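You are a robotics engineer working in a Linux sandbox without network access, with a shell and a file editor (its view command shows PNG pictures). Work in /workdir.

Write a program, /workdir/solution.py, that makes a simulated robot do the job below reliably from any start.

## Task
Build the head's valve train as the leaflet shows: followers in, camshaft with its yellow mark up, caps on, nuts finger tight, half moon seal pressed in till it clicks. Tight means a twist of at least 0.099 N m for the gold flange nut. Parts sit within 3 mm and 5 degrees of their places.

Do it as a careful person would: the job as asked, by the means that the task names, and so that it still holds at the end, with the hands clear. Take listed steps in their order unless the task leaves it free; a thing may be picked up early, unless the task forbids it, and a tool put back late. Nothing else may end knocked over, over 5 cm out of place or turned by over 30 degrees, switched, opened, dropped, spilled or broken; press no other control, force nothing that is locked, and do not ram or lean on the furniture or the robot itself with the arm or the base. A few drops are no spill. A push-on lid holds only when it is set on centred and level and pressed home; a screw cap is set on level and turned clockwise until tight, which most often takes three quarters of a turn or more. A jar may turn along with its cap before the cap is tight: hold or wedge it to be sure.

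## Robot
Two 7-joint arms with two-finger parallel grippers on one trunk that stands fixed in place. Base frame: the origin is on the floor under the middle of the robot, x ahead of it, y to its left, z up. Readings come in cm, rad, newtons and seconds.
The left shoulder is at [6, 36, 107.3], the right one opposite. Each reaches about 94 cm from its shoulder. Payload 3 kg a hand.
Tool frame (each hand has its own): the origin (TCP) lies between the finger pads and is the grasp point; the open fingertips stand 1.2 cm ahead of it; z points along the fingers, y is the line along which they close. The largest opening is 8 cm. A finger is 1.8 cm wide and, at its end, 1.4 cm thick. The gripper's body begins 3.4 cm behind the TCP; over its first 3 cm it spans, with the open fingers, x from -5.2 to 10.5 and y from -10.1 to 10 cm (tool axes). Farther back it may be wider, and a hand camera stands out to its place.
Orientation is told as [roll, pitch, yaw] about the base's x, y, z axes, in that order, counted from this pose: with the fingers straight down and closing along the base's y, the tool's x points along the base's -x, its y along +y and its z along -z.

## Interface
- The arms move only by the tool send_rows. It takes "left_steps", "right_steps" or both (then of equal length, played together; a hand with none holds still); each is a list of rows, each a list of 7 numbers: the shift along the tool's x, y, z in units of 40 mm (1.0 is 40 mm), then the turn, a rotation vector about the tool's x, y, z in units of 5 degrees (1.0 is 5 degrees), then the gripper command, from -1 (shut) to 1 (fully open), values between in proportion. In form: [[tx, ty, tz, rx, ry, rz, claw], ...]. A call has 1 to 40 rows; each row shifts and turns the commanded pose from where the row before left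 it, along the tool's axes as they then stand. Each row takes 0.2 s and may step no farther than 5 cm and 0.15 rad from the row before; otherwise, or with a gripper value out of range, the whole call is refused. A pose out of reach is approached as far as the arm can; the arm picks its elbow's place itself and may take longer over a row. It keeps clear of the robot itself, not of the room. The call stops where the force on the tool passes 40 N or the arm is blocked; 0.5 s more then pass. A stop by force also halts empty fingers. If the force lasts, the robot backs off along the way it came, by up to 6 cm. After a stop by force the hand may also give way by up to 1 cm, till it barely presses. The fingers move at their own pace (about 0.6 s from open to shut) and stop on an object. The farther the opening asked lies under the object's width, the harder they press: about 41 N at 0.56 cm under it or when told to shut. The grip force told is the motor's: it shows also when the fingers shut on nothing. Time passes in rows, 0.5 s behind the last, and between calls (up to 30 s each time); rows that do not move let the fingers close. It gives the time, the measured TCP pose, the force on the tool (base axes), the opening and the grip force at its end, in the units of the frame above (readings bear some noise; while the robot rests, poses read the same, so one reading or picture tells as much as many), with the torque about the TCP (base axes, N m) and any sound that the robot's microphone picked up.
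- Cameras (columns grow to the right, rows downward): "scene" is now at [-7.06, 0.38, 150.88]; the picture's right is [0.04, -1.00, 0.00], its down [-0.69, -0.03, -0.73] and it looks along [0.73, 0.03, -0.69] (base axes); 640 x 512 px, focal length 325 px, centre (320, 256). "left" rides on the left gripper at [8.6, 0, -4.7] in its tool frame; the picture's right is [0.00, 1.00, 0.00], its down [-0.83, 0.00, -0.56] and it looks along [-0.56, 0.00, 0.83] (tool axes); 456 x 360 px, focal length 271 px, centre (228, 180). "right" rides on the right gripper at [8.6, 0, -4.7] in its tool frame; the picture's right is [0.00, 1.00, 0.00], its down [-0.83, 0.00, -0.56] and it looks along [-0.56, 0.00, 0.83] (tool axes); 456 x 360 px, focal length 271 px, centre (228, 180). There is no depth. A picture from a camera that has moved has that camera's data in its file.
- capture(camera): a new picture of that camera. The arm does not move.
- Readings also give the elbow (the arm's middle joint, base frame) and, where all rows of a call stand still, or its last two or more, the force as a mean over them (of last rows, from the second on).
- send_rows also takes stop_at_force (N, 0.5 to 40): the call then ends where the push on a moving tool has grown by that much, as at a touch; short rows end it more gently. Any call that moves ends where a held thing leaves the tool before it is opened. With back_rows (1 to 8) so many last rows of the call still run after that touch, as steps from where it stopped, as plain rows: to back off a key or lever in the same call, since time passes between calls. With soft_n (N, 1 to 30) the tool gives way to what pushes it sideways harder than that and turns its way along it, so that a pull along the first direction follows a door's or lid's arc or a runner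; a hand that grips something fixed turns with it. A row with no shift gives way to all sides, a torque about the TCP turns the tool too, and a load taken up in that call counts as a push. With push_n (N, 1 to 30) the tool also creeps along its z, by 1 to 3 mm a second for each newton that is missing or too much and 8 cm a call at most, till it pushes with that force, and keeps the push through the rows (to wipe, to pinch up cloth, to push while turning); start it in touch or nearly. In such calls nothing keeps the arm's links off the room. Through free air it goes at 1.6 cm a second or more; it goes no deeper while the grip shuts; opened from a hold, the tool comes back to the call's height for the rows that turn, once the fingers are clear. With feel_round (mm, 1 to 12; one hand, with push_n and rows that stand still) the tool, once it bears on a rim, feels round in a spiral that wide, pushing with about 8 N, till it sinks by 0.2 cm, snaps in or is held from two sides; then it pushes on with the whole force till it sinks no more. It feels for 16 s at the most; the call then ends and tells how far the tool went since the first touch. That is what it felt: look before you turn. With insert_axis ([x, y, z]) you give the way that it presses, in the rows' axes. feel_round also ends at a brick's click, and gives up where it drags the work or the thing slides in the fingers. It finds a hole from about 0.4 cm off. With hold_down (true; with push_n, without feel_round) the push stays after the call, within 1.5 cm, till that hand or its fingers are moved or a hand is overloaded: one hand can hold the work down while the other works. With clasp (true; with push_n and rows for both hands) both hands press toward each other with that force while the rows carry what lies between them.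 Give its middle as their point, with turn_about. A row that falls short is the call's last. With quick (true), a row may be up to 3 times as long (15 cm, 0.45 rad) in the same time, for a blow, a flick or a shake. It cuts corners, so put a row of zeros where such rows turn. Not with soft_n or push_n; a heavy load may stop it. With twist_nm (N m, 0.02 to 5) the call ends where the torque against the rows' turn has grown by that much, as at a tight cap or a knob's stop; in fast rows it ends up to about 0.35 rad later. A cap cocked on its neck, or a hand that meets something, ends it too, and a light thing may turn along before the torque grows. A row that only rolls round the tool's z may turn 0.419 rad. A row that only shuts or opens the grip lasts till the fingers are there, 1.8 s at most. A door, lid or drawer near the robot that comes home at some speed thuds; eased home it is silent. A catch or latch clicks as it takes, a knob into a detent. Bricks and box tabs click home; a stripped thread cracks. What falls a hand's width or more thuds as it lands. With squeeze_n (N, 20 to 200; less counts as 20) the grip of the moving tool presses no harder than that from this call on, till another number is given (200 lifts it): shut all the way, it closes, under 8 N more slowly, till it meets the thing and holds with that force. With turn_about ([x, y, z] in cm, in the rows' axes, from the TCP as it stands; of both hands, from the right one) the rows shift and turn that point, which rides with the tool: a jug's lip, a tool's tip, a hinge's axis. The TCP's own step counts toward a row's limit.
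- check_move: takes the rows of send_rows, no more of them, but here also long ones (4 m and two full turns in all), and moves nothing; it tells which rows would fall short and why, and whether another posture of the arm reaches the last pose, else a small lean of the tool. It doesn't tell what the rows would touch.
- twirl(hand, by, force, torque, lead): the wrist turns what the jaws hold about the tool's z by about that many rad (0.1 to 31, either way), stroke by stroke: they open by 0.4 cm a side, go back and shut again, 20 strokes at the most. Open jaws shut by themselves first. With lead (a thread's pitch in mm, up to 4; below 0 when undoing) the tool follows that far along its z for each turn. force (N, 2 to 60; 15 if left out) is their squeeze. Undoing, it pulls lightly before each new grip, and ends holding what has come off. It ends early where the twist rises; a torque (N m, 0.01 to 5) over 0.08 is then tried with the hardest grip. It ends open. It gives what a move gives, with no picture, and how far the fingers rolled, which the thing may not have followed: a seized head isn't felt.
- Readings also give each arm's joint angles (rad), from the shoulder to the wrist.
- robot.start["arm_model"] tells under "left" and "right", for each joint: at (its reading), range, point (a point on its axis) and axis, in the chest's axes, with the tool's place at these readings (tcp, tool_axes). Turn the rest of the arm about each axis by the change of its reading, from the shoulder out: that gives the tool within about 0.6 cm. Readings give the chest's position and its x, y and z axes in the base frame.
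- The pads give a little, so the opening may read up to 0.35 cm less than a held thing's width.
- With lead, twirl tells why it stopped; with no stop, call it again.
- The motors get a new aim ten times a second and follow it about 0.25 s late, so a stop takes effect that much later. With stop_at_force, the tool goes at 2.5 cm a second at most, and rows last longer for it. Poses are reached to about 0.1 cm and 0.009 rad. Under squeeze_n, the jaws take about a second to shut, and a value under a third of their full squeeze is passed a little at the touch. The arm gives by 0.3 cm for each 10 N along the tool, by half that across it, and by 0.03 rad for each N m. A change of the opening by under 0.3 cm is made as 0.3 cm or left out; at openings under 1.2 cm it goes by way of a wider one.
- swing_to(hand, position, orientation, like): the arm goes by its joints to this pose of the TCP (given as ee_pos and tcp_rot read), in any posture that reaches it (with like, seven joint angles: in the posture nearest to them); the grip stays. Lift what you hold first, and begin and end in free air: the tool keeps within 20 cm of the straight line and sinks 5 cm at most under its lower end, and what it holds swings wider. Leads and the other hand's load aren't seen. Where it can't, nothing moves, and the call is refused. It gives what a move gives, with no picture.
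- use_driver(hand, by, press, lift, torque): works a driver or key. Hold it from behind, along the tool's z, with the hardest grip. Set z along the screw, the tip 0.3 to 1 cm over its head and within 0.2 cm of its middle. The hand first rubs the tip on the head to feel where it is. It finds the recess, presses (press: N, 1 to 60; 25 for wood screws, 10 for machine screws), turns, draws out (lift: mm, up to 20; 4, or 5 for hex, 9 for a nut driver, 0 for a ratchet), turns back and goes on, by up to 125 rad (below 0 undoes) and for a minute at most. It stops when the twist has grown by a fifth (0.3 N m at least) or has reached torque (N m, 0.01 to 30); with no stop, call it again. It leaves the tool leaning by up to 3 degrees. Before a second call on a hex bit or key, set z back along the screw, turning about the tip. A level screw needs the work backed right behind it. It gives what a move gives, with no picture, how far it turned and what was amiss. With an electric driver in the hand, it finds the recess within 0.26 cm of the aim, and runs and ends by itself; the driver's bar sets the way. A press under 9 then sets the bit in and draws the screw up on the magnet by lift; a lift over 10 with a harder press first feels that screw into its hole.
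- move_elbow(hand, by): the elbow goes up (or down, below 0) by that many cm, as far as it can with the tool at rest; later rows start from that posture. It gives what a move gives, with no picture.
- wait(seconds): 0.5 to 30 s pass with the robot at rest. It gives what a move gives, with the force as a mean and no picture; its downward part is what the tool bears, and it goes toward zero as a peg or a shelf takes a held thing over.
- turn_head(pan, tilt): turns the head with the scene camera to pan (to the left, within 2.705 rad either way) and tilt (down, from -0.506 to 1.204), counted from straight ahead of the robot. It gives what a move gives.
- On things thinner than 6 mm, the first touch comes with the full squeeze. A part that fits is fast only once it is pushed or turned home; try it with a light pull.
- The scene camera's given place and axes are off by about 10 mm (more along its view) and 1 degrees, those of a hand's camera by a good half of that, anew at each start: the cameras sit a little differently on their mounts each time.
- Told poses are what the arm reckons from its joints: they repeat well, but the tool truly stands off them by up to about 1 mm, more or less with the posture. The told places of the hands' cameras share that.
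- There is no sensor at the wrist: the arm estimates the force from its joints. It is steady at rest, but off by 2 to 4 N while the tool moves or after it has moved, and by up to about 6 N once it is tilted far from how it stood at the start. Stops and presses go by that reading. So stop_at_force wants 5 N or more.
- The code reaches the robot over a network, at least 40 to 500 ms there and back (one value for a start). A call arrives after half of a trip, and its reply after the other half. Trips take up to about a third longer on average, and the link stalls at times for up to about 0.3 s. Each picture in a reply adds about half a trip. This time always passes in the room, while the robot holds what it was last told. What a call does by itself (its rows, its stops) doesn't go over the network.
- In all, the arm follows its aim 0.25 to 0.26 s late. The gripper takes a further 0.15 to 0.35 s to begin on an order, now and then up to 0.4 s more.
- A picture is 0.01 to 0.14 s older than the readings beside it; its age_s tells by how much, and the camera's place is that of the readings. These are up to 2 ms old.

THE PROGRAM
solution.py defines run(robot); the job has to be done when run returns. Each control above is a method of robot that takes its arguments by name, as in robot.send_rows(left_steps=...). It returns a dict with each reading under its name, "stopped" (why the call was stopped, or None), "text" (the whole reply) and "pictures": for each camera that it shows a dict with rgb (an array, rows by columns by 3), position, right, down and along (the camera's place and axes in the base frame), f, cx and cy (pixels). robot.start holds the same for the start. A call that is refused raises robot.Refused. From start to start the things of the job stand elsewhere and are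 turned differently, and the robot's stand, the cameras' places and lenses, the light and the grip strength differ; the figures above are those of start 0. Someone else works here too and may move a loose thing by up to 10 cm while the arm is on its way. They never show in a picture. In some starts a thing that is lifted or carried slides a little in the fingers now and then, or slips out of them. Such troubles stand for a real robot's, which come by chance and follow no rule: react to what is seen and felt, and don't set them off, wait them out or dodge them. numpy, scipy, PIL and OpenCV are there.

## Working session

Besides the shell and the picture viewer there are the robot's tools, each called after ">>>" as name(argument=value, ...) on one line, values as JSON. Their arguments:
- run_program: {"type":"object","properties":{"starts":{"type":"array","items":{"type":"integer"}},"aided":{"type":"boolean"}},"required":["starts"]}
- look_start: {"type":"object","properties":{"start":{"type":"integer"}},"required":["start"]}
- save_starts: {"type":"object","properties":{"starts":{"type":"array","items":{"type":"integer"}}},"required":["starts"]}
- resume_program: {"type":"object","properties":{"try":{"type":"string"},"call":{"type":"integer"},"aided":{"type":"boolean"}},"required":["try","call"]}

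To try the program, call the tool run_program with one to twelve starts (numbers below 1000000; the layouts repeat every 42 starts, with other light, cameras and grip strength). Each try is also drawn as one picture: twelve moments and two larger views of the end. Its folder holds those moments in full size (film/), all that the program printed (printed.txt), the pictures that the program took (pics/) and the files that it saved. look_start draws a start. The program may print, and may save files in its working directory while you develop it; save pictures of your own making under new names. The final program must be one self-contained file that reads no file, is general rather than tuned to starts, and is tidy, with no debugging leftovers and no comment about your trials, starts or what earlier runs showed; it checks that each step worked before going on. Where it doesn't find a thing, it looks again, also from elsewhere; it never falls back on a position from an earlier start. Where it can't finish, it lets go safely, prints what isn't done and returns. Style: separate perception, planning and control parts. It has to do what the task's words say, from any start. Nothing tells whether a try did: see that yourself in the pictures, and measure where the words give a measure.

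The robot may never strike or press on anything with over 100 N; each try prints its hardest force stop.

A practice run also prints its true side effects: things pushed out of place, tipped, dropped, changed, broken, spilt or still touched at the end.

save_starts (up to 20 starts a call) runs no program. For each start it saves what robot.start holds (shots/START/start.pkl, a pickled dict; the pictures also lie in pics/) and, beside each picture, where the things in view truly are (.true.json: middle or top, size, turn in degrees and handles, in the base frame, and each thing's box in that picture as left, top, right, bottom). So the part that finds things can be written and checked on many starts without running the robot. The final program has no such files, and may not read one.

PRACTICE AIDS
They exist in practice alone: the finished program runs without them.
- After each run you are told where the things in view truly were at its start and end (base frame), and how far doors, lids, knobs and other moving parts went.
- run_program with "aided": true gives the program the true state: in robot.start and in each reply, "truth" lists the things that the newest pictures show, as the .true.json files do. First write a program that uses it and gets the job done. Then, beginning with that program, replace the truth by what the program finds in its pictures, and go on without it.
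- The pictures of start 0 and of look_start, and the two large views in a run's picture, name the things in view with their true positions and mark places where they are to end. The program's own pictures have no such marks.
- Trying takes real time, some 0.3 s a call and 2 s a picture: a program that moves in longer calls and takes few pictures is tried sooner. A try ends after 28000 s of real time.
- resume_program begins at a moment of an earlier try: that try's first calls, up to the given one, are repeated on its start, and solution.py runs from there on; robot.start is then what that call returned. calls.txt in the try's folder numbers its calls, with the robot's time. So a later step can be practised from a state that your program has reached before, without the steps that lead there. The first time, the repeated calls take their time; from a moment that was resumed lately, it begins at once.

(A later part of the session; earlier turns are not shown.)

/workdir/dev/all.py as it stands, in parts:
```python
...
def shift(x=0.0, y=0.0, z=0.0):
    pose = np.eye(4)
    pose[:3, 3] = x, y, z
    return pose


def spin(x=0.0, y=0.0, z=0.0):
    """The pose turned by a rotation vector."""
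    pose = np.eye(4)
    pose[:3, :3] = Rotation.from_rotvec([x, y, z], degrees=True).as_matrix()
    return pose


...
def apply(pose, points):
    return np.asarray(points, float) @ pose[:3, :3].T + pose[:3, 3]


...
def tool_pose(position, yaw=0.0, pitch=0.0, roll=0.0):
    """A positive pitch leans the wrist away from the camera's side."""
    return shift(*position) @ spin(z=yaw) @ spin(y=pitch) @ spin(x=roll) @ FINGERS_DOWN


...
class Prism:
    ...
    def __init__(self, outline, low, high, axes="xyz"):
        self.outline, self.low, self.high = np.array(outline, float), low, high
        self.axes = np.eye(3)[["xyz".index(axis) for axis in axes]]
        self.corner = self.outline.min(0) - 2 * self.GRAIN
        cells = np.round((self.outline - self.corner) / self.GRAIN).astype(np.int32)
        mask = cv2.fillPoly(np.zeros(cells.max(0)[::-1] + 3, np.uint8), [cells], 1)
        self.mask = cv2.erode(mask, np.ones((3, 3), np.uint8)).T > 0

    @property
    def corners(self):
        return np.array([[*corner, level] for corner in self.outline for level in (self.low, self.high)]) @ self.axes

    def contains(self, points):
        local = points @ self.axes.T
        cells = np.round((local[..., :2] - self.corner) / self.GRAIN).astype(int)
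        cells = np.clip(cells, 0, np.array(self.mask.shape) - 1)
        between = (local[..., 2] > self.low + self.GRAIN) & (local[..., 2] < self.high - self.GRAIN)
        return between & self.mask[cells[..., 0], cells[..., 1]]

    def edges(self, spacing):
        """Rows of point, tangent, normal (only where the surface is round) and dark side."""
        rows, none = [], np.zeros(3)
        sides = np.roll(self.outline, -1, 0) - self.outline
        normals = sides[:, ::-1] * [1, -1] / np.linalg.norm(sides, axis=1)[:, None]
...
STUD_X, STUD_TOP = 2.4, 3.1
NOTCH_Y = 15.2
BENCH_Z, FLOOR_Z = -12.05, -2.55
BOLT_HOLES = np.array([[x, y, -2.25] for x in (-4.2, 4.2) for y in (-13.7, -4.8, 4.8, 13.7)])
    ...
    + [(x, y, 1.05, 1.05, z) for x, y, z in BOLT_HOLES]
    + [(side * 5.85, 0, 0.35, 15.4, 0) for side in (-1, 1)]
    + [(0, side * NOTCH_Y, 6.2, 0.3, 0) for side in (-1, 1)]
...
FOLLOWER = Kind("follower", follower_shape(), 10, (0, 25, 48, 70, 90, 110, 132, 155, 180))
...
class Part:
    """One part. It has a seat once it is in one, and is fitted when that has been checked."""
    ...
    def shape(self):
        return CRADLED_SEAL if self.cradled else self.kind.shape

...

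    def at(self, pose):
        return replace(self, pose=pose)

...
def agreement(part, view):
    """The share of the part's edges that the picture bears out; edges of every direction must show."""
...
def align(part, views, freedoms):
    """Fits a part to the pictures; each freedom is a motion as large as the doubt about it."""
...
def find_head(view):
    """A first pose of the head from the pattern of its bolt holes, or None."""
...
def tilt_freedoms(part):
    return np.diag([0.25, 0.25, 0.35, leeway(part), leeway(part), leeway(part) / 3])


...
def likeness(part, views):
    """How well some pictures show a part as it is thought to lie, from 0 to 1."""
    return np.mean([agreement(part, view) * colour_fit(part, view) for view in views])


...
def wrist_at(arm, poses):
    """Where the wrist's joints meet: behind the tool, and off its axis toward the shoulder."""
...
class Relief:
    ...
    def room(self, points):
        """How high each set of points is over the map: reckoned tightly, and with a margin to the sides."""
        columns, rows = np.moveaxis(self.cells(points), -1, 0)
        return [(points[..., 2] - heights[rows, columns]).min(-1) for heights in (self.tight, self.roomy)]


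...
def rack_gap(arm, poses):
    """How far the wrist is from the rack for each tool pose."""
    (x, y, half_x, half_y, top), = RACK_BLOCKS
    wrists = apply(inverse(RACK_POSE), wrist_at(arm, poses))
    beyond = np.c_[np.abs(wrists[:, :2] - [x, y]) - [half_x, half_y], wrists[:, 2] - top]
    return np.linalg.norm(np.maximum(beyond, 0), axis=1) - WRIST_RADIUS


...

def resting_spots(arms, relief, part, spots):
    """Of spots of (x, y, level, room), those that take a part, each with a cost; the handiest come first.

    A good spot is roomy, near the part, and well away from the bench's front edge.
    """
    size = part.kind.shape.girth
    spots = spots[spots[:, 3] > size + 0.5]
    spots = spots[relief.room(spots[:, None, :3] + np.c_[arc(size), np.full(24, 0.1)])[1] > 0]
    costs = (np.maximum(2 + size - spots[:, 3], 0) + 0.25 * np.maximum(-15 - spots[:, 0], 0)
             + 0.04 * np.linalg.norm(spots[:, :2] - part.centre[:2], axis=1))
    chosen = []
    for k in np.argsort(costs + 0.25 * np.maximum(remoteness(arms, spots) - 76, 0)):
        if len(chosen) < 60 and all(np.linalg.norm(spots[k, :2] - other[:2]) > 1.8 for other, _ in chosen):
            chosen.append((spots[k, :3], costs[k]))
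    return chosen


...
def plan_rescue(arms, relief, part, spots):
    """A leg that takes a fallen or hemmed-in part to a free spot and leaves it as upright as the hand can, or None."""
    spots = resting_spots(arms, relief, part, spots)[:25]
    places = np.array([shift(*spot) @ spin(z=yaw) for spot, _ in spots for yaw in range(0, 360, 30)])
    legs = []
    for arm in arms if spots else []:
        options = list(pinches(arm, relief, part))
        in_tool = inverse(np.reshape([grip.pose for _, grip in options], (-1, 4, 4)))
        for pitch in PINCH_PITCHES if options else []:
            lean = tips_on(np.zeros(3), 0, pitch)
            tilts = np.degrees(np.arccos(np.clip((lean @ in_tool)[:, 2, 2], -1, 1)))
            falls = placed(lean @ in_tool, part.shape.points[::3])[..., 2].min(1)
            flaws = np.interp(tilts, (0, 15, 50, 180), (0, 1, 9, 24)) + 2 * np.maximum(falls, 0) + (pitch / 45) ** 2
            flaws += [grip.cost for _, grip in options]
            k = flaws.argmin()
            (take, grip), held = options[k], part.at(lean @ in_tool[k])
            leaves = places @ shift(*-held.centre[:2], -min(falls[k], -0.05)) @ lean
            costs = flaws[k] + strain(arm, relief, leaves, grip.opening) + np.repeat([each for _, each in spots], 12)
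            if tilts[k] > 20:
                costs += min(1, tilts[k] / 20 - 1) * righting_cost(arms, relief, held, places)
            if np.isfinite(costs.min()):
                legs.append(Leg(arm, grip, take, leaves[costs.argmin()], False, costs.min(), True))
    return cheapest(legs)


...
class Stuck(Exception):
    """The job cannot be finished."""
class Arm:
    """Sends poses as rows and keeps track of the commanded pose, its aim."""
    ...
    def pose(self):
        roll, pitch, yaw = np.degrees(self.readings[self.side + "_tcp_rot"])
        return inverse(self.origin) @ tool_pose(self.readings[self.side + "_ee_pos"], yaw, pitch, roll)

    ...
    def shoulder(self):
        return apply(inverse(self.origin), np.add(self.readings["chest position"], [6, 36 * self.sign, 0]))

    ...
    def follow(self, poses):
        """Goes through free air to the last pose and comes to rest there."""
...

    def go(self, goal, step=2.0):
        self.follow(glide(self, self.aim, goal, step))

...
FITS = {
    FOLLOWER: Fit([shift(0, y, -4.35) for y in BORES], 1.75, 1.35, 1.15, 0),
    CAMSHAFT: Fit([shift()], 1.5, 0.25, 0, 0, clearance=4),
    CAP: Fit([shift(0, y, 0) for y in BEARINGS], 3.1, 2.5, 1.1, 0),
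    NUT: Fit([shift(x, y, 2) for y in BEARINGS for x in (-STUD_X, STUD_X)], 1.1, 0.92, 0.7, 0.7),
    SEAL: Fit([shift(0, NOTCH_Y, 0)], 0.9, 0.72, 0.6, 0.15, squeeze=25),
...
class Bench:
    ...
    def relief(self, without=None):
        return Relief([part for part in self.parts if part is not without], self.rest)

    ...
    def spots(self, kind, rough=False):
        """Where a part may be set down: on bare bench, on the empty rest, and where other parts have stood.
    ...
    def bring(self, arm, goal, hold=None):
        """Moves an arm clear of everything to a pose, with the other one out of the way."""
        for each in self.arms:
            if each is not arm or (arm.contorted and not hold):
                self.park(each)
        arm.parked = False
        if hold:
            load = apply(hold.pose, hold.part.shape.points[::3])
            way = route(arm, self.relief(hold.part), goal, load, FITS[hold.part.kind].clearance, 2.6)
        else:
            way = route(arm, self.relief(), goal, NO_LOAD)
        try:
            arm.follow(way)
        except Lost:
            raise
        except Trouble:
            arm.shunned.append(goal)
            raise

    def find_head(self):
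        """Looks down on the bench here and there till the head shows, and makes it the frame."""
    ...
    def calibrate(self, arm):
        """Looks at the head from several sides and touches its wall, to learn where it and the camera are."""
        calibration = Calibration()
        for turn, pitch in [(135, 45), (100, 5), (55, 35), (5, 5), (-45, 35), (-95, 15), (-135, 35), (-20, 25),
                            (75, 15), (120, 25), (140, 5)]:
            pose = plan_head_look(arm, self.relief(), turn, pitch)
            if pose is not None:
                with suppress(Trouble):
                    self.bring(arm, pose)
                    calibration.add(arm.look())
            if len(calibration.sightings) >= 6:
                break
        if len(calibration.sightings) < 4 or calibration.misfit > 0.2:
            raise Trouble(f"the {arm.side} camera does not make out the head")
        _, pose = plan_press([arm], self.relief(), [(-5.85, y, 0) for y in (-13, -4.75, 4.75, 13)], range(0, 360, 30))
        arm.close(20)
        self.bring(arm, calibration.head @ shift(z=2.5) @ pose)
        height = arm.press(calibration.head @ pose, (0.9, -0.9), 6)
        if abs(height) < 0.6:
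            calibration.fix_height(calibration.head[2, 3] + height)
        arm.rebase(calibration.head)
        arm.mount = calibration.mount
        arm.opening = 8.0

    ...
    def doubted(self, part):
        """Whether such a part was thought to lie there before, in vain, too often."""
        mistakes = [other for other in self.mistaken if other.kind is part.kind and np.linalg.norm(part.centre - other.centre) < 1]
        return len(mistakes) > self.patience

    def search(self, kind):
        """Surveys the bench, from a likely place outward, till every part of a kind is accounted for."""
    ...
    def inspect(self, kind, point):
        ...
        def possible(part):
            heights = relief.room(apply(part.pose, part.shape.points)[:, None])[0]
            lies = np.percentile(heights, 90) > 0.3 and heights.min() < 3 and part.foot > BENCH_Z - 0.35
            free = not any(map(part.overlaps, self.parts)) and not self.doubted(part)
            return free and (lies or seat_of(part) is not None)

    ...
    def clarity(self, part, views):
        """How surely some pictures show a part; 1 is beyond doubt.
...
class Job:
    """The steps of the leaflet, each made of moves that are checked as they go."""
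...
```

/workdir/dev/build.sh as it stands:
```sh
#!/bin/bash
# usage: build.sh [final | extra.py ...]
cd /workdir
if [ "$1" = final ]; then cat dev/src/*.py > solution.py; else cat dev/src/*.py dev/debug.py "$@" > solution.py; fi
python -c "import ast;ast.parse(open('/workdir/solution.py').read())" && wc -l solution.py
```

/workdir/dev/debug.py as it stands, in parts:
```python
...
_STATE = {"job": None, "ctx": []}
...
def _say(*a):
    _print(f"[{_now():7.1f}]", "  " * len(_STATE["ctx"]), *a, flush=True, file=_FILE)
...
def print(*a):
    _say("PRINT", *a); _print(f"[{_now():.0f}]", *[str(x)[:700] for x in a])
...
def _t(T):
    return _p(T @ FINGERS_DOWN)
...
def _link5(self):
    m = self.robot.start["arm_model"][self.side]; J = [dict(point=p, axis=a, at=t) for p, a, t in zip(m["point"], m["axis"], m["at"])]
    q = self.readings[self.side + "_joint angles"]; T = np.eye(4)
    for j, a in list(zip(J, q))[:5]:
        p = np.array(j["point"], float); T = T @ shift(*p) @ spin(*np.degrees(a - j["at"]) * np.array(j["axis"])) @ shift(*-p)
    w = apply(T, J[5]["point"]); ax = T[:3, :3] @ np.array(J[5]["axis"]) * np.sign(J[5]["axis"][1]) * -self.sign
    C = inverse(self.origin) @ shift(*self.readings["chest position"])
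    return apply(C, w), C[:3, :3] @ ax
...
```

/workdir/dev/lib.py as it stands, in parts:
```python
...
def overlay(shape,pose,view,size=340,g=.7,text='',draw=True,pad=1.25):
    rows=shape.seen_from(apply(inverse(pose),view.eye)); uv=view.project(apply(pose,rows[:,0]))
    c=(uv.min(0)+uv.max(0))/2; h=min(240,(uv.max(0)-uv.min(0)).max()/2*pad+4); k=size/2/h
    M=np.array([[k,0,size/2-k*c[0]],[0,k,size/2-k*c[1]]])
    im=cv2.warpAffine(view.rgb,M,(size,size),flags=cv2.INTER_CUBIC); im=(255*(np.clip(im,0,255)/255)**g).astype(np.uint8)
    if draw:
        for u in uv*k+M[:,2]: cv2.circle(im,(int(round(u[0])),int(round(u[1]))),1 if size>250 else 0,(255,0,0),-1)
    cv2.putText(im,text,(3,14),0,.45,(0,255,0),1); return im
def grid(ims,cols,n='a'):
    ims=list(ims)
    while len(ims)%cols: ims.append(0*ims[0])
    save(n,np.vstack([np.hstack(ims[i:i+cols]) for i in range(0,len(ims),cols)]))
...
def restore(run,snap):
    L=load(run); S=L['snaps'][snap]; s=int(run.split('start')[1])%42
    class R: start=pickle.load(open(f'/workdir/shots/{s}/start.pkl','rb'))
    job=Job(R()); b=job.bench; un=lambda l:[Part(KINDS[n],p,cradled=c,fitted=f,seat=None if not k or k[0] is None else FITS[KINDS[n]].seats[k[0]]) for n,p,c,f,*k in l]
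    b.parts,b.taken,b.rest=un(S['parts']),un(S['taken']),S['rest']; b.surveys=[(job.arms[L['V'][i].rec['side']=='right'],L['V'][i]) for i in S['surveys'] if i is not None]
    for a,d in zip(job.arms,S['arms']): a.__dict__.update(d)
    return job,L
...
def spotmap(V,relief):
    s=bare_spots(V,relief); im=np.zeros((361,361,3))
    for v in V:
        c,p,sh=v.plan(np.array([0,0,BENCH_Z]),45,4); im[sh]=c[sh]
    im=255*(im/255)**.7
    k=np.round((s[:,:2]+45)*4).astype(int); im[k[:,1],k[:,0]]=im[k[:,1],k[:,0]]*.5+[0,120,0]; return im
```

```bash
cd /workdir; cat > dev/x_elbow.py <<'EOF'

def _rep(arm, tag):
    w, _ = _link5(arm)
    print(tag, _t(arm.pose), "q", np.round(arm.readings[arm.side + "_joint angles"], 2), "elbow", arm.readings[arm.side + "_elbow"], "wrist", w, "model", wrist_at(arm, arm.pose), "gap %.1f" % rack_gap(arm, arm.pose[None])[0], arm.readings["stopped"])
def _elbow(arm, by):
    try:
        r = arm.robot.move_elbow(hand=arm.side, by=by); arm.readings.update(r)
        print("   ", r["text"][:160].replace("\n", " | "))
    except arm.robot.Refused as e:
        print("refused", e)
def _build(self):
    b = self.bench; b.find_head(); arm = self.arms[0]; b.calibrate(arm)
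    look = tool_pose((-2.27, 17.46, 5.81), -150, 32)
    for fix in (False, True):
        b.bring(arm, tool_pose((-10, 15, 8), -30, 5)); _rep(arm, "before")
        b.bring(arm, tool_pose((-1.25, 18.86, 4.16), -120, 42)); _rep(arm, "look0")
        b.bring(arm, look); _rep(arm, "look")
        if fix: _elbow(arm, 20); _rep(arm, "elbow")
        b.bring(arm, tool_pose((1.0, 19.0, 3.0), -73, -18, 6)); _rep(arm, "over")
        if fix: _elbow(arm, 20); _rep(arm, "elbow")
        b.bring(arm, tool_pose((3.06, 20.06, -3.0), -73, -18, 6)); _rep(arm, "close")
        if fix: _elbow(arm, 20); _rep(arm, "elbow")
        b.bring(arm, tool_pose((3.06, 20.06, -5.0), -66, -15, 0)); _rep(arm, "take")
    raise Stuck("dev")
Job.build = _build
EOF
dev/build.sh dev/x_elbow.py
```

```text
2319 solution.py
```

>>> run_program(starts=[6], aided=true)

```text
start 6: the program ran to its end; ended at 114 s after 40 calls; force stops 0; side effects: none; picture: runs/038_start6/film.png
truly, at the start (base frame, cm): cam follower middle [71.2, 15.2, 74.3], turned -85.0 degrees; cam follower middle [71.7, 9.1, 74.3], turned -85.0 degrees; cam follower middle [77.1, 15.8, 74.3], turned -85.0 degrees; cam follower middle [77.7, 9.6, 74.3], turned -85.0 degrees; cam follower middle [83.1, 16.3, 74.3], turned -85.0 degrees; cam follower middle [83.7, 10.2, 74.3], turned -85.0 degrees; new camshaft middle [61.7, -11.6, 76.2], turned -89.0 degrees; cam cap middle [72.3, -36.8, 73.8], turned 2.0 degrees; cam cap middle [76.9, -36.6, 73.8], turned 2.0 degrees; cam cap middle [81.5, -36.4, 73.8], turned 2.0 degrees; gold flange nut middle [63.0, -32.6, 73.3], turned -88.0 degrees; gold flange nut middle [63.2, -37.1, 73.3], turned -88.0 degrees; gold flange nut middle [63.3, -41.6, 73.3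], turned -88.0 degrees; gold flange nut middle [67.6, -32.5, 73.3], turned -88.0 degrees; gold flange nut middle [67.7, -37.0, 73.3], turned -88.0 degrees; gold flange nut middle [67.9, -41.5, 73.3], turned -88.0 degrees
truly, at the end (base frame, cm): cam follower middle [71.2, 15.2, 74.3], turned -85.0 degrees; cam follower middle [71.7, 9.1, 74.3], turned -85.0 degrees; cam follower middle [77.1, 15.8, 74.3], turned -85.0 degrees; cam follower middle [77.7, 9.6, 74.3], turned -85.0 degrees; cam follower middle [83.1, 16.3, 74.3], turned -85.0 degrees; cam follower middle [83.7, 10.2, 74.3], turned -85.0 degrees; new camshaft middle [61.7, -11.6, 76.2], turned -89.0 degrees; cam cap middle [72.3, -36.8, 73.8], turned 2.0 degrees; cam cap middle [76.9, -36.6, 73.8], turned 2.0 degrees; cam cap middle [81.5, -36.4, 73.8], turned 2.0 degrees; gold flange nut middle [63.2, -37.1, 73.3], turned -88.0 degrees; gold flange nut middle [63.3, -41.6, 73.3], turned -88.0 degrees; gold flange nut middle [67.6, -32.5, 73.3], turned -88.0 degrees; gold flange nut middle [67.7, -37.0, 73.3], turned -88.0 degrees; gold flange nut middle [67.9, -41.5, 73.3], turned -88.0 degrees; half moon seal middle [88.0, -36.2, 73.7], turned -88.0 degrees
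7.8, 29.7, 111.48] wrist [-7.43 27.49 13.49] model [-7.56 27.03 13.54] gap 3.4 None
[85] before (-10.04 15.04 8.04 | -29.9 5.0 -0.1) q [ 0.33  0.72  0.18  1.39 -0.13  1.13  0.02] elbow [30.9, 25.9, 125.78] wrist [-15.98  18.64  29.44] model [-16.28  18.13  29.43] gap 18.9 None
[89] look0 (-1.20 18.82 4.23 | -120.1 42.1 -0.1) q [ 0.49  1.    0.05  1.09 -0.85  1.21 -1.2 ] elbow [33.21, 20.98, 117.52] wrist [-14.01  12.98  21.72] model [-15.56  11.47  19.91] gap 21.0 None
[91] look (-2.27 17.48 5.81 | -150.0 32.0 0.3) q [ 0.31  0.78  0.18  1.45 -0.89  0.77 -1.58] elbow [32.13, 25.99, 124.11] wrist [-16.24  19.67  23.38] model [-18.63  17.23  21.24] gap 17.8 None
[92]     time: 92.2 | left_ee_pos: [77.25, 6.58, 89.93] | left_tcp_rot: [0.005, 0.559, -2.615] | left_ft_force: [-0.2, -0.7, 0.5] | left_ft_torque: [0.21, -0.2, 0.13] | left_finge
[92] elbow (-2.27 17.47 5.81 | -150.0 32.0 0.3) q [ 0.31  0.78  0.18  1.45 -0.89  0.77 -1.58] elbow [32.13, 25.99, 124.11] wrist [-16.24  19.67  23.38] model [-18.63  17.22  21.24] gap 17.8 None
[97] over (0.99 18.98 3.02 | -73.0 -17.8 6.0) q [ 0.05  0.94  0.39  1.31 -0.17  0.68 -0.89] elbow [35.79, 31.3, 119.91] wrist [-10.91  27.22  20.25] model [-11.16  26.53  20.38] gap 6.1 None
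[98]     time: 97.8 | left_ee_pos: [80.51, 8.08, 87.14] | left_tcp_rot: [0.103, -0.311, -1.271] | left_ft_force: [1.2, 0.0, 1.2] | left_ft_torque: [0.0, 0.13, 0.21] | left_finger_
[98] elbow (0.99 18.96 3.02 | -73.0 -17.8 5.9) q [ 0.12  0.92  0.3   1.31 -0.05  0.67 -0.95] elbow [35.42, 30.11, 120.23] wrist [-11.04  26.79  20.38] model [-11.12  26.53  20.4 ] gap 6.0 None
[100] close (3.07 20.03 -3.02 | -73.0 -17.8 6.0) q [ 0.12  1.09  0.29  1.15 -0.06  0.66 -0.98] elbow [37.2, 29.81, 114.8] wrist [-9.11 27.53 14.37] model [-9.18 27.26 14.41] gap 3.8 None
[102]     time: 101.5 | left_ee_pos: [82.58, 9.16, 81.1] | left_tcp_rot: [0.105, -0.311, -1.271] | left_ft_force: [0.9, -1.8, 1.3] | left_ft_torque: [0.2, -0.11, 0.26] | left_finge
[102] elbow (3.07 20.03 -3.02 | -73.0 -17.8 6.0) q [ 0.12  1.09  0.29  1.15 -0.06  0.66 -0.98] elbow [37.2, 29.81, 114.8] wrist [-9.11 27.53 14.37] model [-9.18 27.26 14.41] gap 3.8 None
[105] take (3.06 20.03 -5.04 | -66.1 -15.1 0.0) q [ 0.16  1.19  0.26  0.99 -0.05  0.82 -0.89] elbow [37.61, 28.91, 111.69] wrist [-7.54 27.1  13.54] model [-7.58 26.98 13.53] gap 3.5 None
[105] stopped: dev
[114] not done: 6 x follower
[114] not done: 1 x camshaft
[114] not done: 3 x cap
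[114] not done: 6 x nut
[114] not done: 1 x seal
```

```bash
cd /workdir; head -8 runs/038_start6/printed.txt | cut -c1-260; python - <<'EOF'
import re,glob
import numpy as np
# wrist model error in RACK lines of the full runs
for d in sorted(glob.glob('runs/03[347]_*')):
    E=[]
    for l in open(d+'/log.txt'):
        m=re.search(r'RACK left (\S+) wrist \[(.*?)\] model \[(.*?)\]',l)
        if m: E.append((float(m[1]),float(m[2].split()[1])-float(m[3].split()[1])))
    if E: E=np.array(E); print(d,len(E),'min gap %.1f'%E[:,0].min(),'dy med %.1f max %.1f'%(np.median(E[:,1]),E[:,1].max()))
EOF
```

```text
[64] before (-10.02 15.08 8.00 | -30.1 4.6 0.0) q [ 0.33  0.71  0.18  1.4  -0.13  1.12  0.01] elbow [30.81, 25.91, 125.9] wrist [-16.08  18.77  29.35] model [-16.41  18.2   29.34] gap 18.9 None
[68] look0 (-1.25 18.87 4.09 | -120.1 42.2 -0.2) q [ 0.49  1.    0.05  1.09 -0.84  1.21 -1.2 ] elbow [33.09, 21.0, 117.5] wrist [-14.06  12.99  21.63] model [-15.59  11.47  19.76] gap 21.0 None
[71] look (-2.27 17.46 5.87 | -150.0 32.0 0.0) q [ 0.32  0.78  0.18  1.45 -0.88  0.78 -1.58] elbow [32.11, 25.9, 124.09] wrist [-16.23  19.55  23.38] model [-18.59  17.13  21.35] gap 17.8 None
[75] over (1.00 18.97 2.94 | -73.1 -18.1 6.0) q [ 0.05  0.94  0.39  1.31 -0.16  0.67 -0.9 ] elbow [35.8, 31.39, 119.8] wrist [-10.88  27.34  20.12] model [-11.16  26.6   20.25] gap 6.0 None
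[78] close (3.04 20.06 -3.04 | -73.1 -18.1 6.0) q [ 0.07  1.11  0.37  1.15 -0.17  0.66 -0.94] elbow [37.41, 30.9, 114.5] wrist [-9.04 28.01 14.21] model [-9.23 27.37 14.35] gap 3.7 None
[81] take (3.07 20.07 -5.02 | -65.9 -15.2 -0.1) q [ 0.11  1.2   0.34  0.99 -0.14  0.82 -0.85] elbow [37.8, 29.7, 111.48] wrist [-7.43 27.49 13.49] model [-7.56 27.03 13.54] gap 3.4 None
[85] before (-10.04 15.04 8.04 | -29.9 5.0 -0.1) q [ 0.33  0.72  0.18  1.39 -0.13  1.13  0.02] elbow [30.9, 25.9, 125.78] wrist [-15.98  18.64  29.44] model [-16.28  18.13  29.43] gap 18.9 None
[89] look0 (-1.20 18.82 4.23 | -120.1 42.1 -0.1) q [ 0.49  1.    0.05  1.09 -0.85  1.21 -1.2 ] elbow [33.21, 20.98, 117.52] wrist [-14.01  12.98  21.72] model [-15.56  11.47  19.91] gap 21.0 None
runs/033_start45 6 min gap 2.0 dy med 1.9 max 2.0
runs/033_start48 11 min gap 1.3 dy med 1.9 max 2.0
runs/033_start62 30 min gap 0.1 dy med 1.9 max 2.9
runs/034_start44 12 min gap 0.8 dy med 2.0 max 2.5
runs/034_start50 1 min gap 1.8 dy med 1.3 max 1.3
runs/034_start53 1 min gap 3.0 dy med 0.4 max 0.4
runs/034_start56 31 min gap -0.7 dy med 2.0 max 3.0
runs/034_start58 13 min gap -1.3 dy med 2.1 max 2.3
runs/034_start70 12 min gap 1.6 dy med 2.1 max 2.4
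runs/034_start82 6 min gap 1.8 dy med 0.6 max 0.6
runs/037_start11 19 min gap 0.5 dy med 2.5 max 2.9
runs/037_start20 28 min gap -0.1 dy med 1.7 max 2.7
runs/037_start25 15 min gap -0.6 dy med 3.4 max 3.8
runs/037_start6 39 min gap -0.7 dy med 2.5 max 2.9
```

```bash
cd /workdir; cat > /tmp/t1.py <<'EOF'
from dev.lib import *
from dev.lib import _t
ims=[]
for run in ['037_start32','037_start18','037_start6','037_start25']:
    job,L=restore(run,0); b=job.bench
    im=spotmap([v for _,v in b.surveys],b.relief())
    sp=b.spots(FOLLOWER,True)
    part=Part(FOLLOWER,shift(-15,-20,BENCH_Z))
    rs=resting_spots(job.arms,b.relief(),part,sp)
    for k,(s,c) in enumerate(rs[:25]):
        cv2.circle(im,(int((s[0]+45)*4),int((s[1]+45)*4)),3,(255,0,0),-1)
    ims.append(cv2.resize(im[::-1].transpose(1,0,2)[::-1].copy(),(500,500)))
grid(ims,2)
EOF
PYTHONPATH=/workdir python /tmp/t1.py
```

```text
Traceback (most recent call last):
  File "/tmp/t1.py", line 1, in <module>
    from dev.lib import *
  File "/workdir/dev/lib.py", line 3, in <module>
    exec(compile(_src,'/workdir/dev/all.py','exec'))
    ~~~~^^^^^^^^^^^^^^^^^^^^^^^^^^^^^^^^^^^^^^^^^^^^
  File "/workdir/dev/all.py", line 12, in <module>
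    import cv2
ModuleNotFoundError: No module named 'cv2'
```

View /workdir/view/a.png

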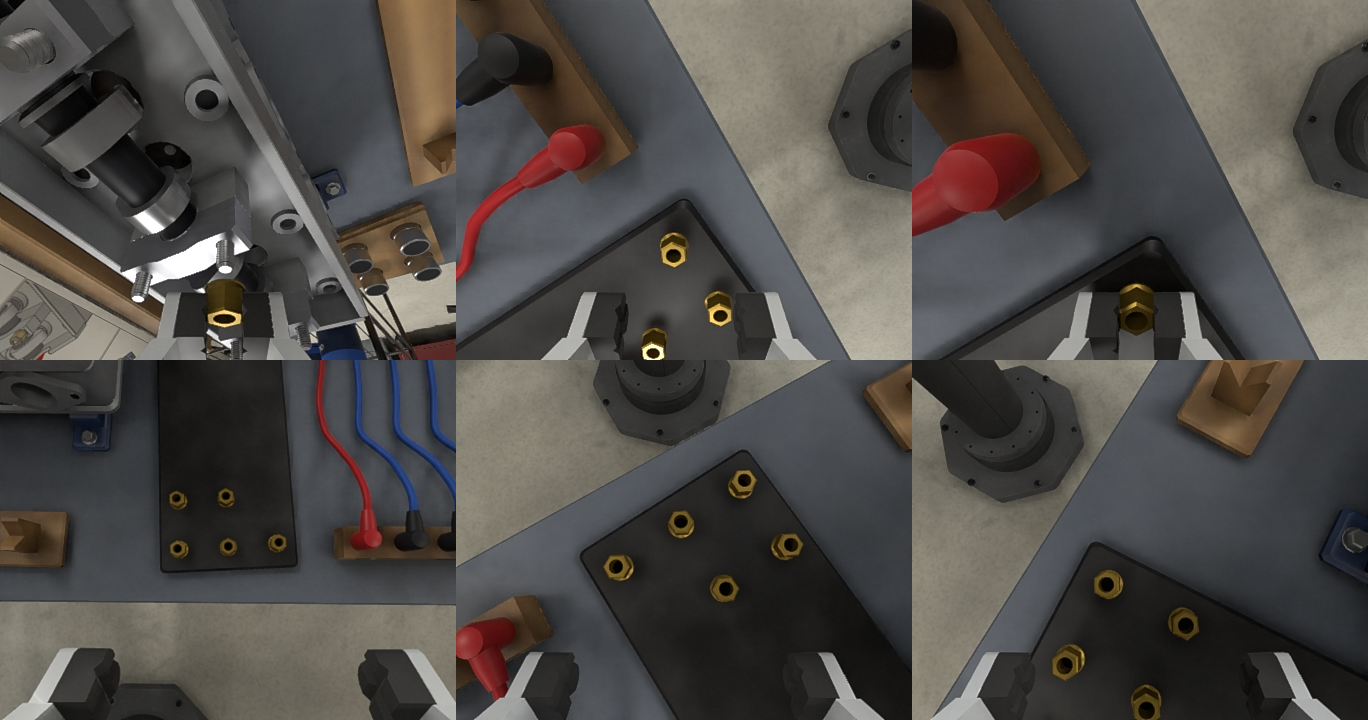

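```bash
cd /workdir; python - < /tmp/t1.py
```

```text
(no output)
```

View /workdir/view/a.png

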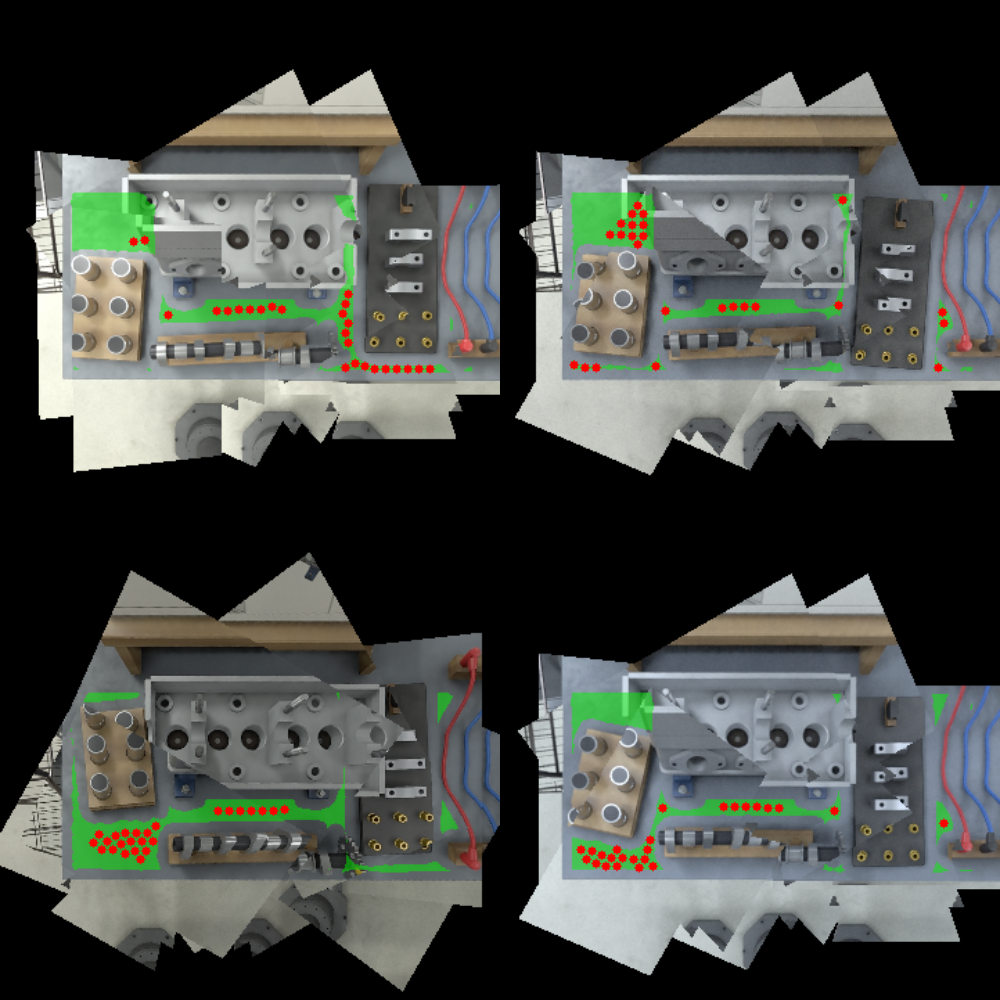

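```bash
cd /workdir; cat > /tmp/t2.py <<'EOF'
from dev.lib import *
job,L=restore('037_start18',1); b=job.bench; V=L['V']
print(len(L['snaps']))
views=[V[i] for i in range(87,92)]
p=Part(FOLLOWER,shift(-2.9,-14.0,-0.2)@spin(z=-88.8)@spin(y=-10.2)@spin(x=83.9))
p=align(p,views,tilt_freedoms(p))
print(p.centre,[round(agreement(p,v),2) for v in views],[round(agreement(p,v),2) for _,v in b.surveys], b.clarity(p,views), likeness(p,views))
print(b.relief().room(apply(p.pose,p.shape.points)[:,None])[0].min())
grid([overlay(p.shape,p.pose,v,260,pad=2) for v in views]+[overlay(p.shape,p.pose,v,260,draw=False,pad=2) for v in views],5)
EOF
python - < /tmp/t2.py
```

```text
2
[ -4.228 -14.07   -0.079] [np.float64(0.3), np.float64(0.41), np.float64(0.42), np.float64(0.43), np.float64(0.21)] [0.0, 0.0, 0.0, np.float64(0.02), np.float64(0.26), 0.0, 0.0] 0.9859847913300149 0.35495452487880536
-1.5512450491872758
```

View /workdir/view/a.png

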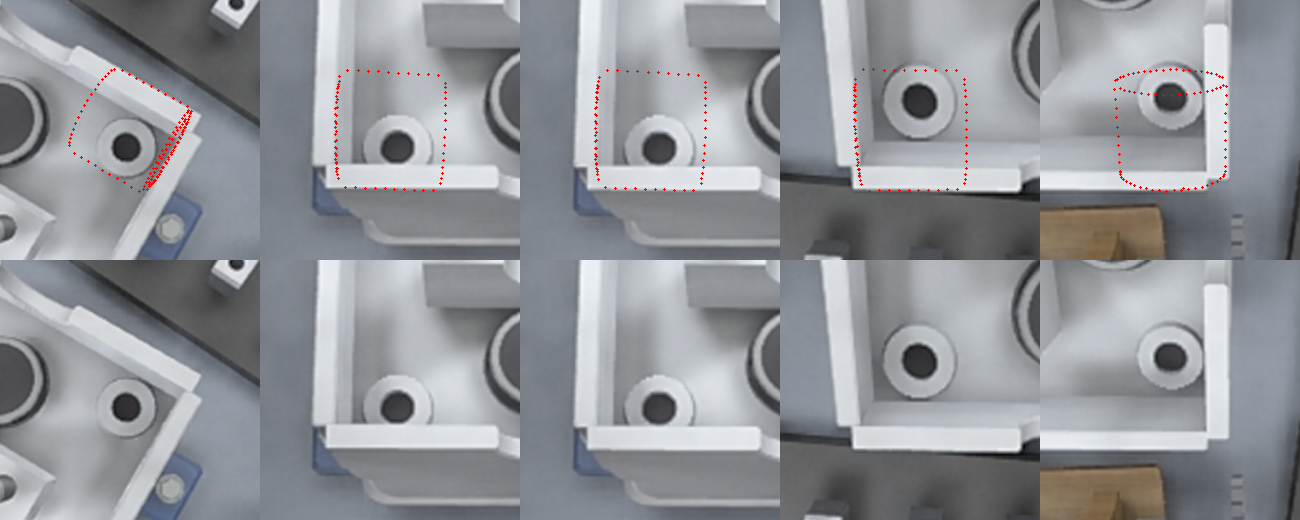

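```bash
cd /workdir; cp -r dev/src dev/src_037; python - <<'EOF'
from dev.ed import *
sub('b_','''    def at(self, pose):
        return replace''','''    @property
    def in_wall(self):
        """Whether the part would pass through one of the head's walls."""
        x, y, z = np.abs(apply(self.pose, self.shape.points) - [0, 0, FLOOR_Z / 2]).T
        return np.any((np.abs(np.maximum(x - WALL_X, y - NOTCH_Y)) < 0.13) & (x > 2) & (z < 0.85))

    def at(self, pose):
        return replace''')
sub('b_','NOTCH_Y = 15.2\n','WALL_X, NOTCH_Y = 5.85, 15.2\n')
sub('b_','(side * 5.85, 0, 0.35','(side * WALL_X, 0, 0.35')
sub('g_','[(-5.85, y, 0) for','[(-WALL_X, y, 0) for')
sub('g_','free = not any(map(part.overlaps, self.parts)) and not self.doubted(part)','free = not (part.in_wall or any(map(part.overlaps, self.parts)) or self.doubted(part))')
sub('e_','''0.25 * np.maximum(-15 - spots[:, 0], 0)
''','''np.interp(spots[:, 0], (-22, -19, -15), (5, 1, 0))
''')
sub('e_','resting_spots(arms, relief, part, spots)[:25]','resting_spots(arms, relief, part, spots)')
sub('f_','''    def go(self, goal, step=2.0):''','''    def lift_elbow(self):
        """Brings the elbow up, which draws the wrist in toward the shoulder."""
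        with suppress(self.robot.Refused):
            self.readings.update(self.robot.move_elbow(hand=self.side, by=20))

    def go(self, goal, step=2.0):''')
sub('g_','''        try:
            arm.follow(way)
''','''        by_rack = rack_gap(arm, np.array(way)) < 7
        try:
            if by_rack[-1]:
                arm.follow(way[:by_rack.argmax() + 1])
                arm.lift_elbow()
                way = way[by_rack.argmax():]
            arm.follow(way)
''')
EOF
cat >> dev/debug.py <<'EOF'
_lift = Arm.lift_elbow
def _lift2(self):
    w0 = _link5(self)[0]; p0 = self.pose; _STATE["calls"] = _STATE.get("calls", 0) + 1
    _lift(self); _say("ELBOW", w0, "->", _link5(self)[0], "tool moved", (self.pose - p0)[:3, 3], self.readings["stopped"])
Arm.lift_elbow = _lift2
EOF
python - < /tmp/t2.py; python - <<'EOF'
from dev.lib import *
p=Part(FOLLOWER,shift(-2.9,-14.0,-0.2)@spin(z=-88.8)@spin(y=-10.2)@spin(x=83.9)); print(p.in_wall)
for k,f in FITS.items(): print(k.name,[bool(Part(k,s).in_wall) for s in f.seats])
EOF
cat dev/plan_test.py | head -60
```

```text
2
[ -4.228 -14.07   -0.079] [np.float64(0.3), np.float64(0.41), np.float64(0.42), np.float64(0.43), np.float64(0.21)] [0.0, 0.0, 0.0, np.float64(0.02), np.float64(0.26), 0.0, 0.0] 0.9859847913300149 0.35495452487880536
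-1.5512450491872758
True
follower [False, False, False, False, False, False]
camshaft [False]
cap [False, False, False]
nut [False, False, False, False, False, False]
seal [False]
exec(open('/workdir/dev/lib.py').read())
import time
class FakeRobot:
    start=None
def layout(s):
    T={}
    for f in glob.glob(f'/workdir/shots/{s}/pics/*.true.json'):
        for t in json.load(open(f))['things']: T[(t['name'],tuple(t['centre']))]=t
    return list(T.values())
HEADS={**{s:(79.54,-11) for s in (6,11,14,28,40,41)},7:(79.54,9),20:(79.54,-21),16:(64.54,-36)}
def setup(s):
    r=FakeRobot(); r.start=pickle.load(open(f'/workdir/shots/{s}/start.pkl','rb'))
    job=Job(r); b=job.bench
    o=shift(*HEADS.get(s,(79.54,-1)),84.05)
    for a in job.arms: a.rebase(o)
    things=layout(s); N={"cam follower":FOLLOWER,"new camshaft":CAMSHAFT,"cam cap":CAP,"gold flange nut":NUT}
    for t in things:
        if t['name'] in N:
            k=N[t['name']]; b.parts.append(Part(k,inverse(o)@shift(*t['centre'])@spin(z=t['yaw']+90)@shift(*-k.shape.centre)))
    b.rest=b.loose(CAMSHAFT)[0].pose if b.loose(CAMSHAFT) else None
    caps=sorted(b.loose(CAP),key=lambda p:p.pose[0,3])
    if len(caps)==3:
        d=caps[2].pose[:3,3]-caps[0].pose[:3,3]; d/=np.linalg.norm(d); c=caps[1].pose[:3,3]+11.1*d
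        job.seal=Part(SEAL,shift(c[0],c[1],-9.47)@spin(z=np.degrees(np.arctan2(d[1],d[0]))),cradled=True)
    # fake bare spots
    sc=4; m=np.zeros((361,361),np.uint8); px=lambda p:np.round((np.array(p)[...,:2]+45)*sc).astype(np.int32)
    cv2.rectangle(m,tuple(px([-23,-45]).tolist()),tuple(px([12,33]).tolist()),1,-1)
    for kinds,pad in (((FOLLOWER,),3.6),((CAP,NUT),3.0)):
        pts=np.array([p.centre for p in b.parts if p.kind in kinds]+([job.seal.centre] if CAP in kinds and len(caps)==3 else []))
        if len(pts)>2:
            (cx,cy),(w,h),a=cv2.minAreaRect(pts[:,:2].astype(np.float32)); cv2.fillConvexPoly(m,px(cv2.boxPoints(((cx,cy),(w+2*pad,h+2*pad),a))),0)
    if b.rest is not None: cv2.fillConvexPoly(m,px(apply(b.rest,[[-3.6,-17,0],[3.6,-17,0],[3.6,14,0],[-3.6,14,0]])),0)
    cv2.rectangle(m,tuple(px([-9,-17]).tolist()),tuple(px([9,17]).tolist()),0,-1)
    room=cv2.distanceTransform(m,cv2.DIST_L2,5)/sc; yy,xx=np.nonzero(room>1.5)
    job.spots=np.c_[xx/sc-45,yy/sc-45,0*xx+BENCH_Z,room[yy,xx]]
    return job,o
def _t(T):
    e=Rotation.from_matrix((T@FINGERS_DOWN)[:3,:3]).as_euler("ZYX",degrees=True); return f"({T[0,3]:.1f} {T[1,3]:.1f}|{e[0]:.0f} {e[1]:.0f} {e[2]:.0f})"
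def simulate(s,verbose):
    global bare_spots
    job,o=setup(s); b=job.bench; bare_spots=lambda v,r:job.spots
    out=[]
    for kind,fit in FITS.items():
        if kind is SEAL: b.parts.append(job.seal)
        line=''
        for seat in fit.seats:
            goal=shift(z=fit.let_go)@seat
            for n in range(5):
                try: part,leg=job.plan(b.loose(kind),goal)
                except (Trouble,ValueError) as t: line+=' XX'; 
                else:
                    if verbose: print(kind.name,leg.arm.side,_t(leg.take),_t(leg.leave),leg.last,round(leg.cost,2),stretch(leg.arm,np.array([leg.take,leg.leave])).round(1),leg.grip.width)
                    line+=f" {leg.arm.side[0]}{leg.cost:.1f}"+(lambda g:f"(R{g:.1f})" if g<3.5 else "")(rack_gap(leg.arm,np.array([leg.take,leg.leave])).min())+(f"d{apply(leg.grip.pose,[[.9,0,1.2],[-.9,0,1.2]])[:,2].min():.1f}" if kind is FOLLOWER and apply(leg.grip.pose,[[.9,0,1.2],[-.9,0,1.2]])[:,2].min()>1.05 else "")+("" if leg.grip.square else "~"+_t(leg.take)+_t(leg.leave))+('' if leg.last else '>')
                    b.taken.append(part.at(part.pose))
                    part.cradled=False; part.pose=leg.leave@inverse(leg.grip.pose); line+='T'*leg.topples
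                    if not leg.last: continue
                    part.pose=shift(z=-fit.let_go)@part.pose; part.fitted=True
                    if kind is NUT:
                        try: st=plan_strokes(job.arms,b.relief(part),part.pose[:3,3],2.4); line+=f"[{st.arm.side[0]}{st.pitch}/{st.sweep}]"
                        except Trouble: line+='[XX]'
```

```bash
cd /workdir; dev/build.sh
```

```text
2315 solution.py
```

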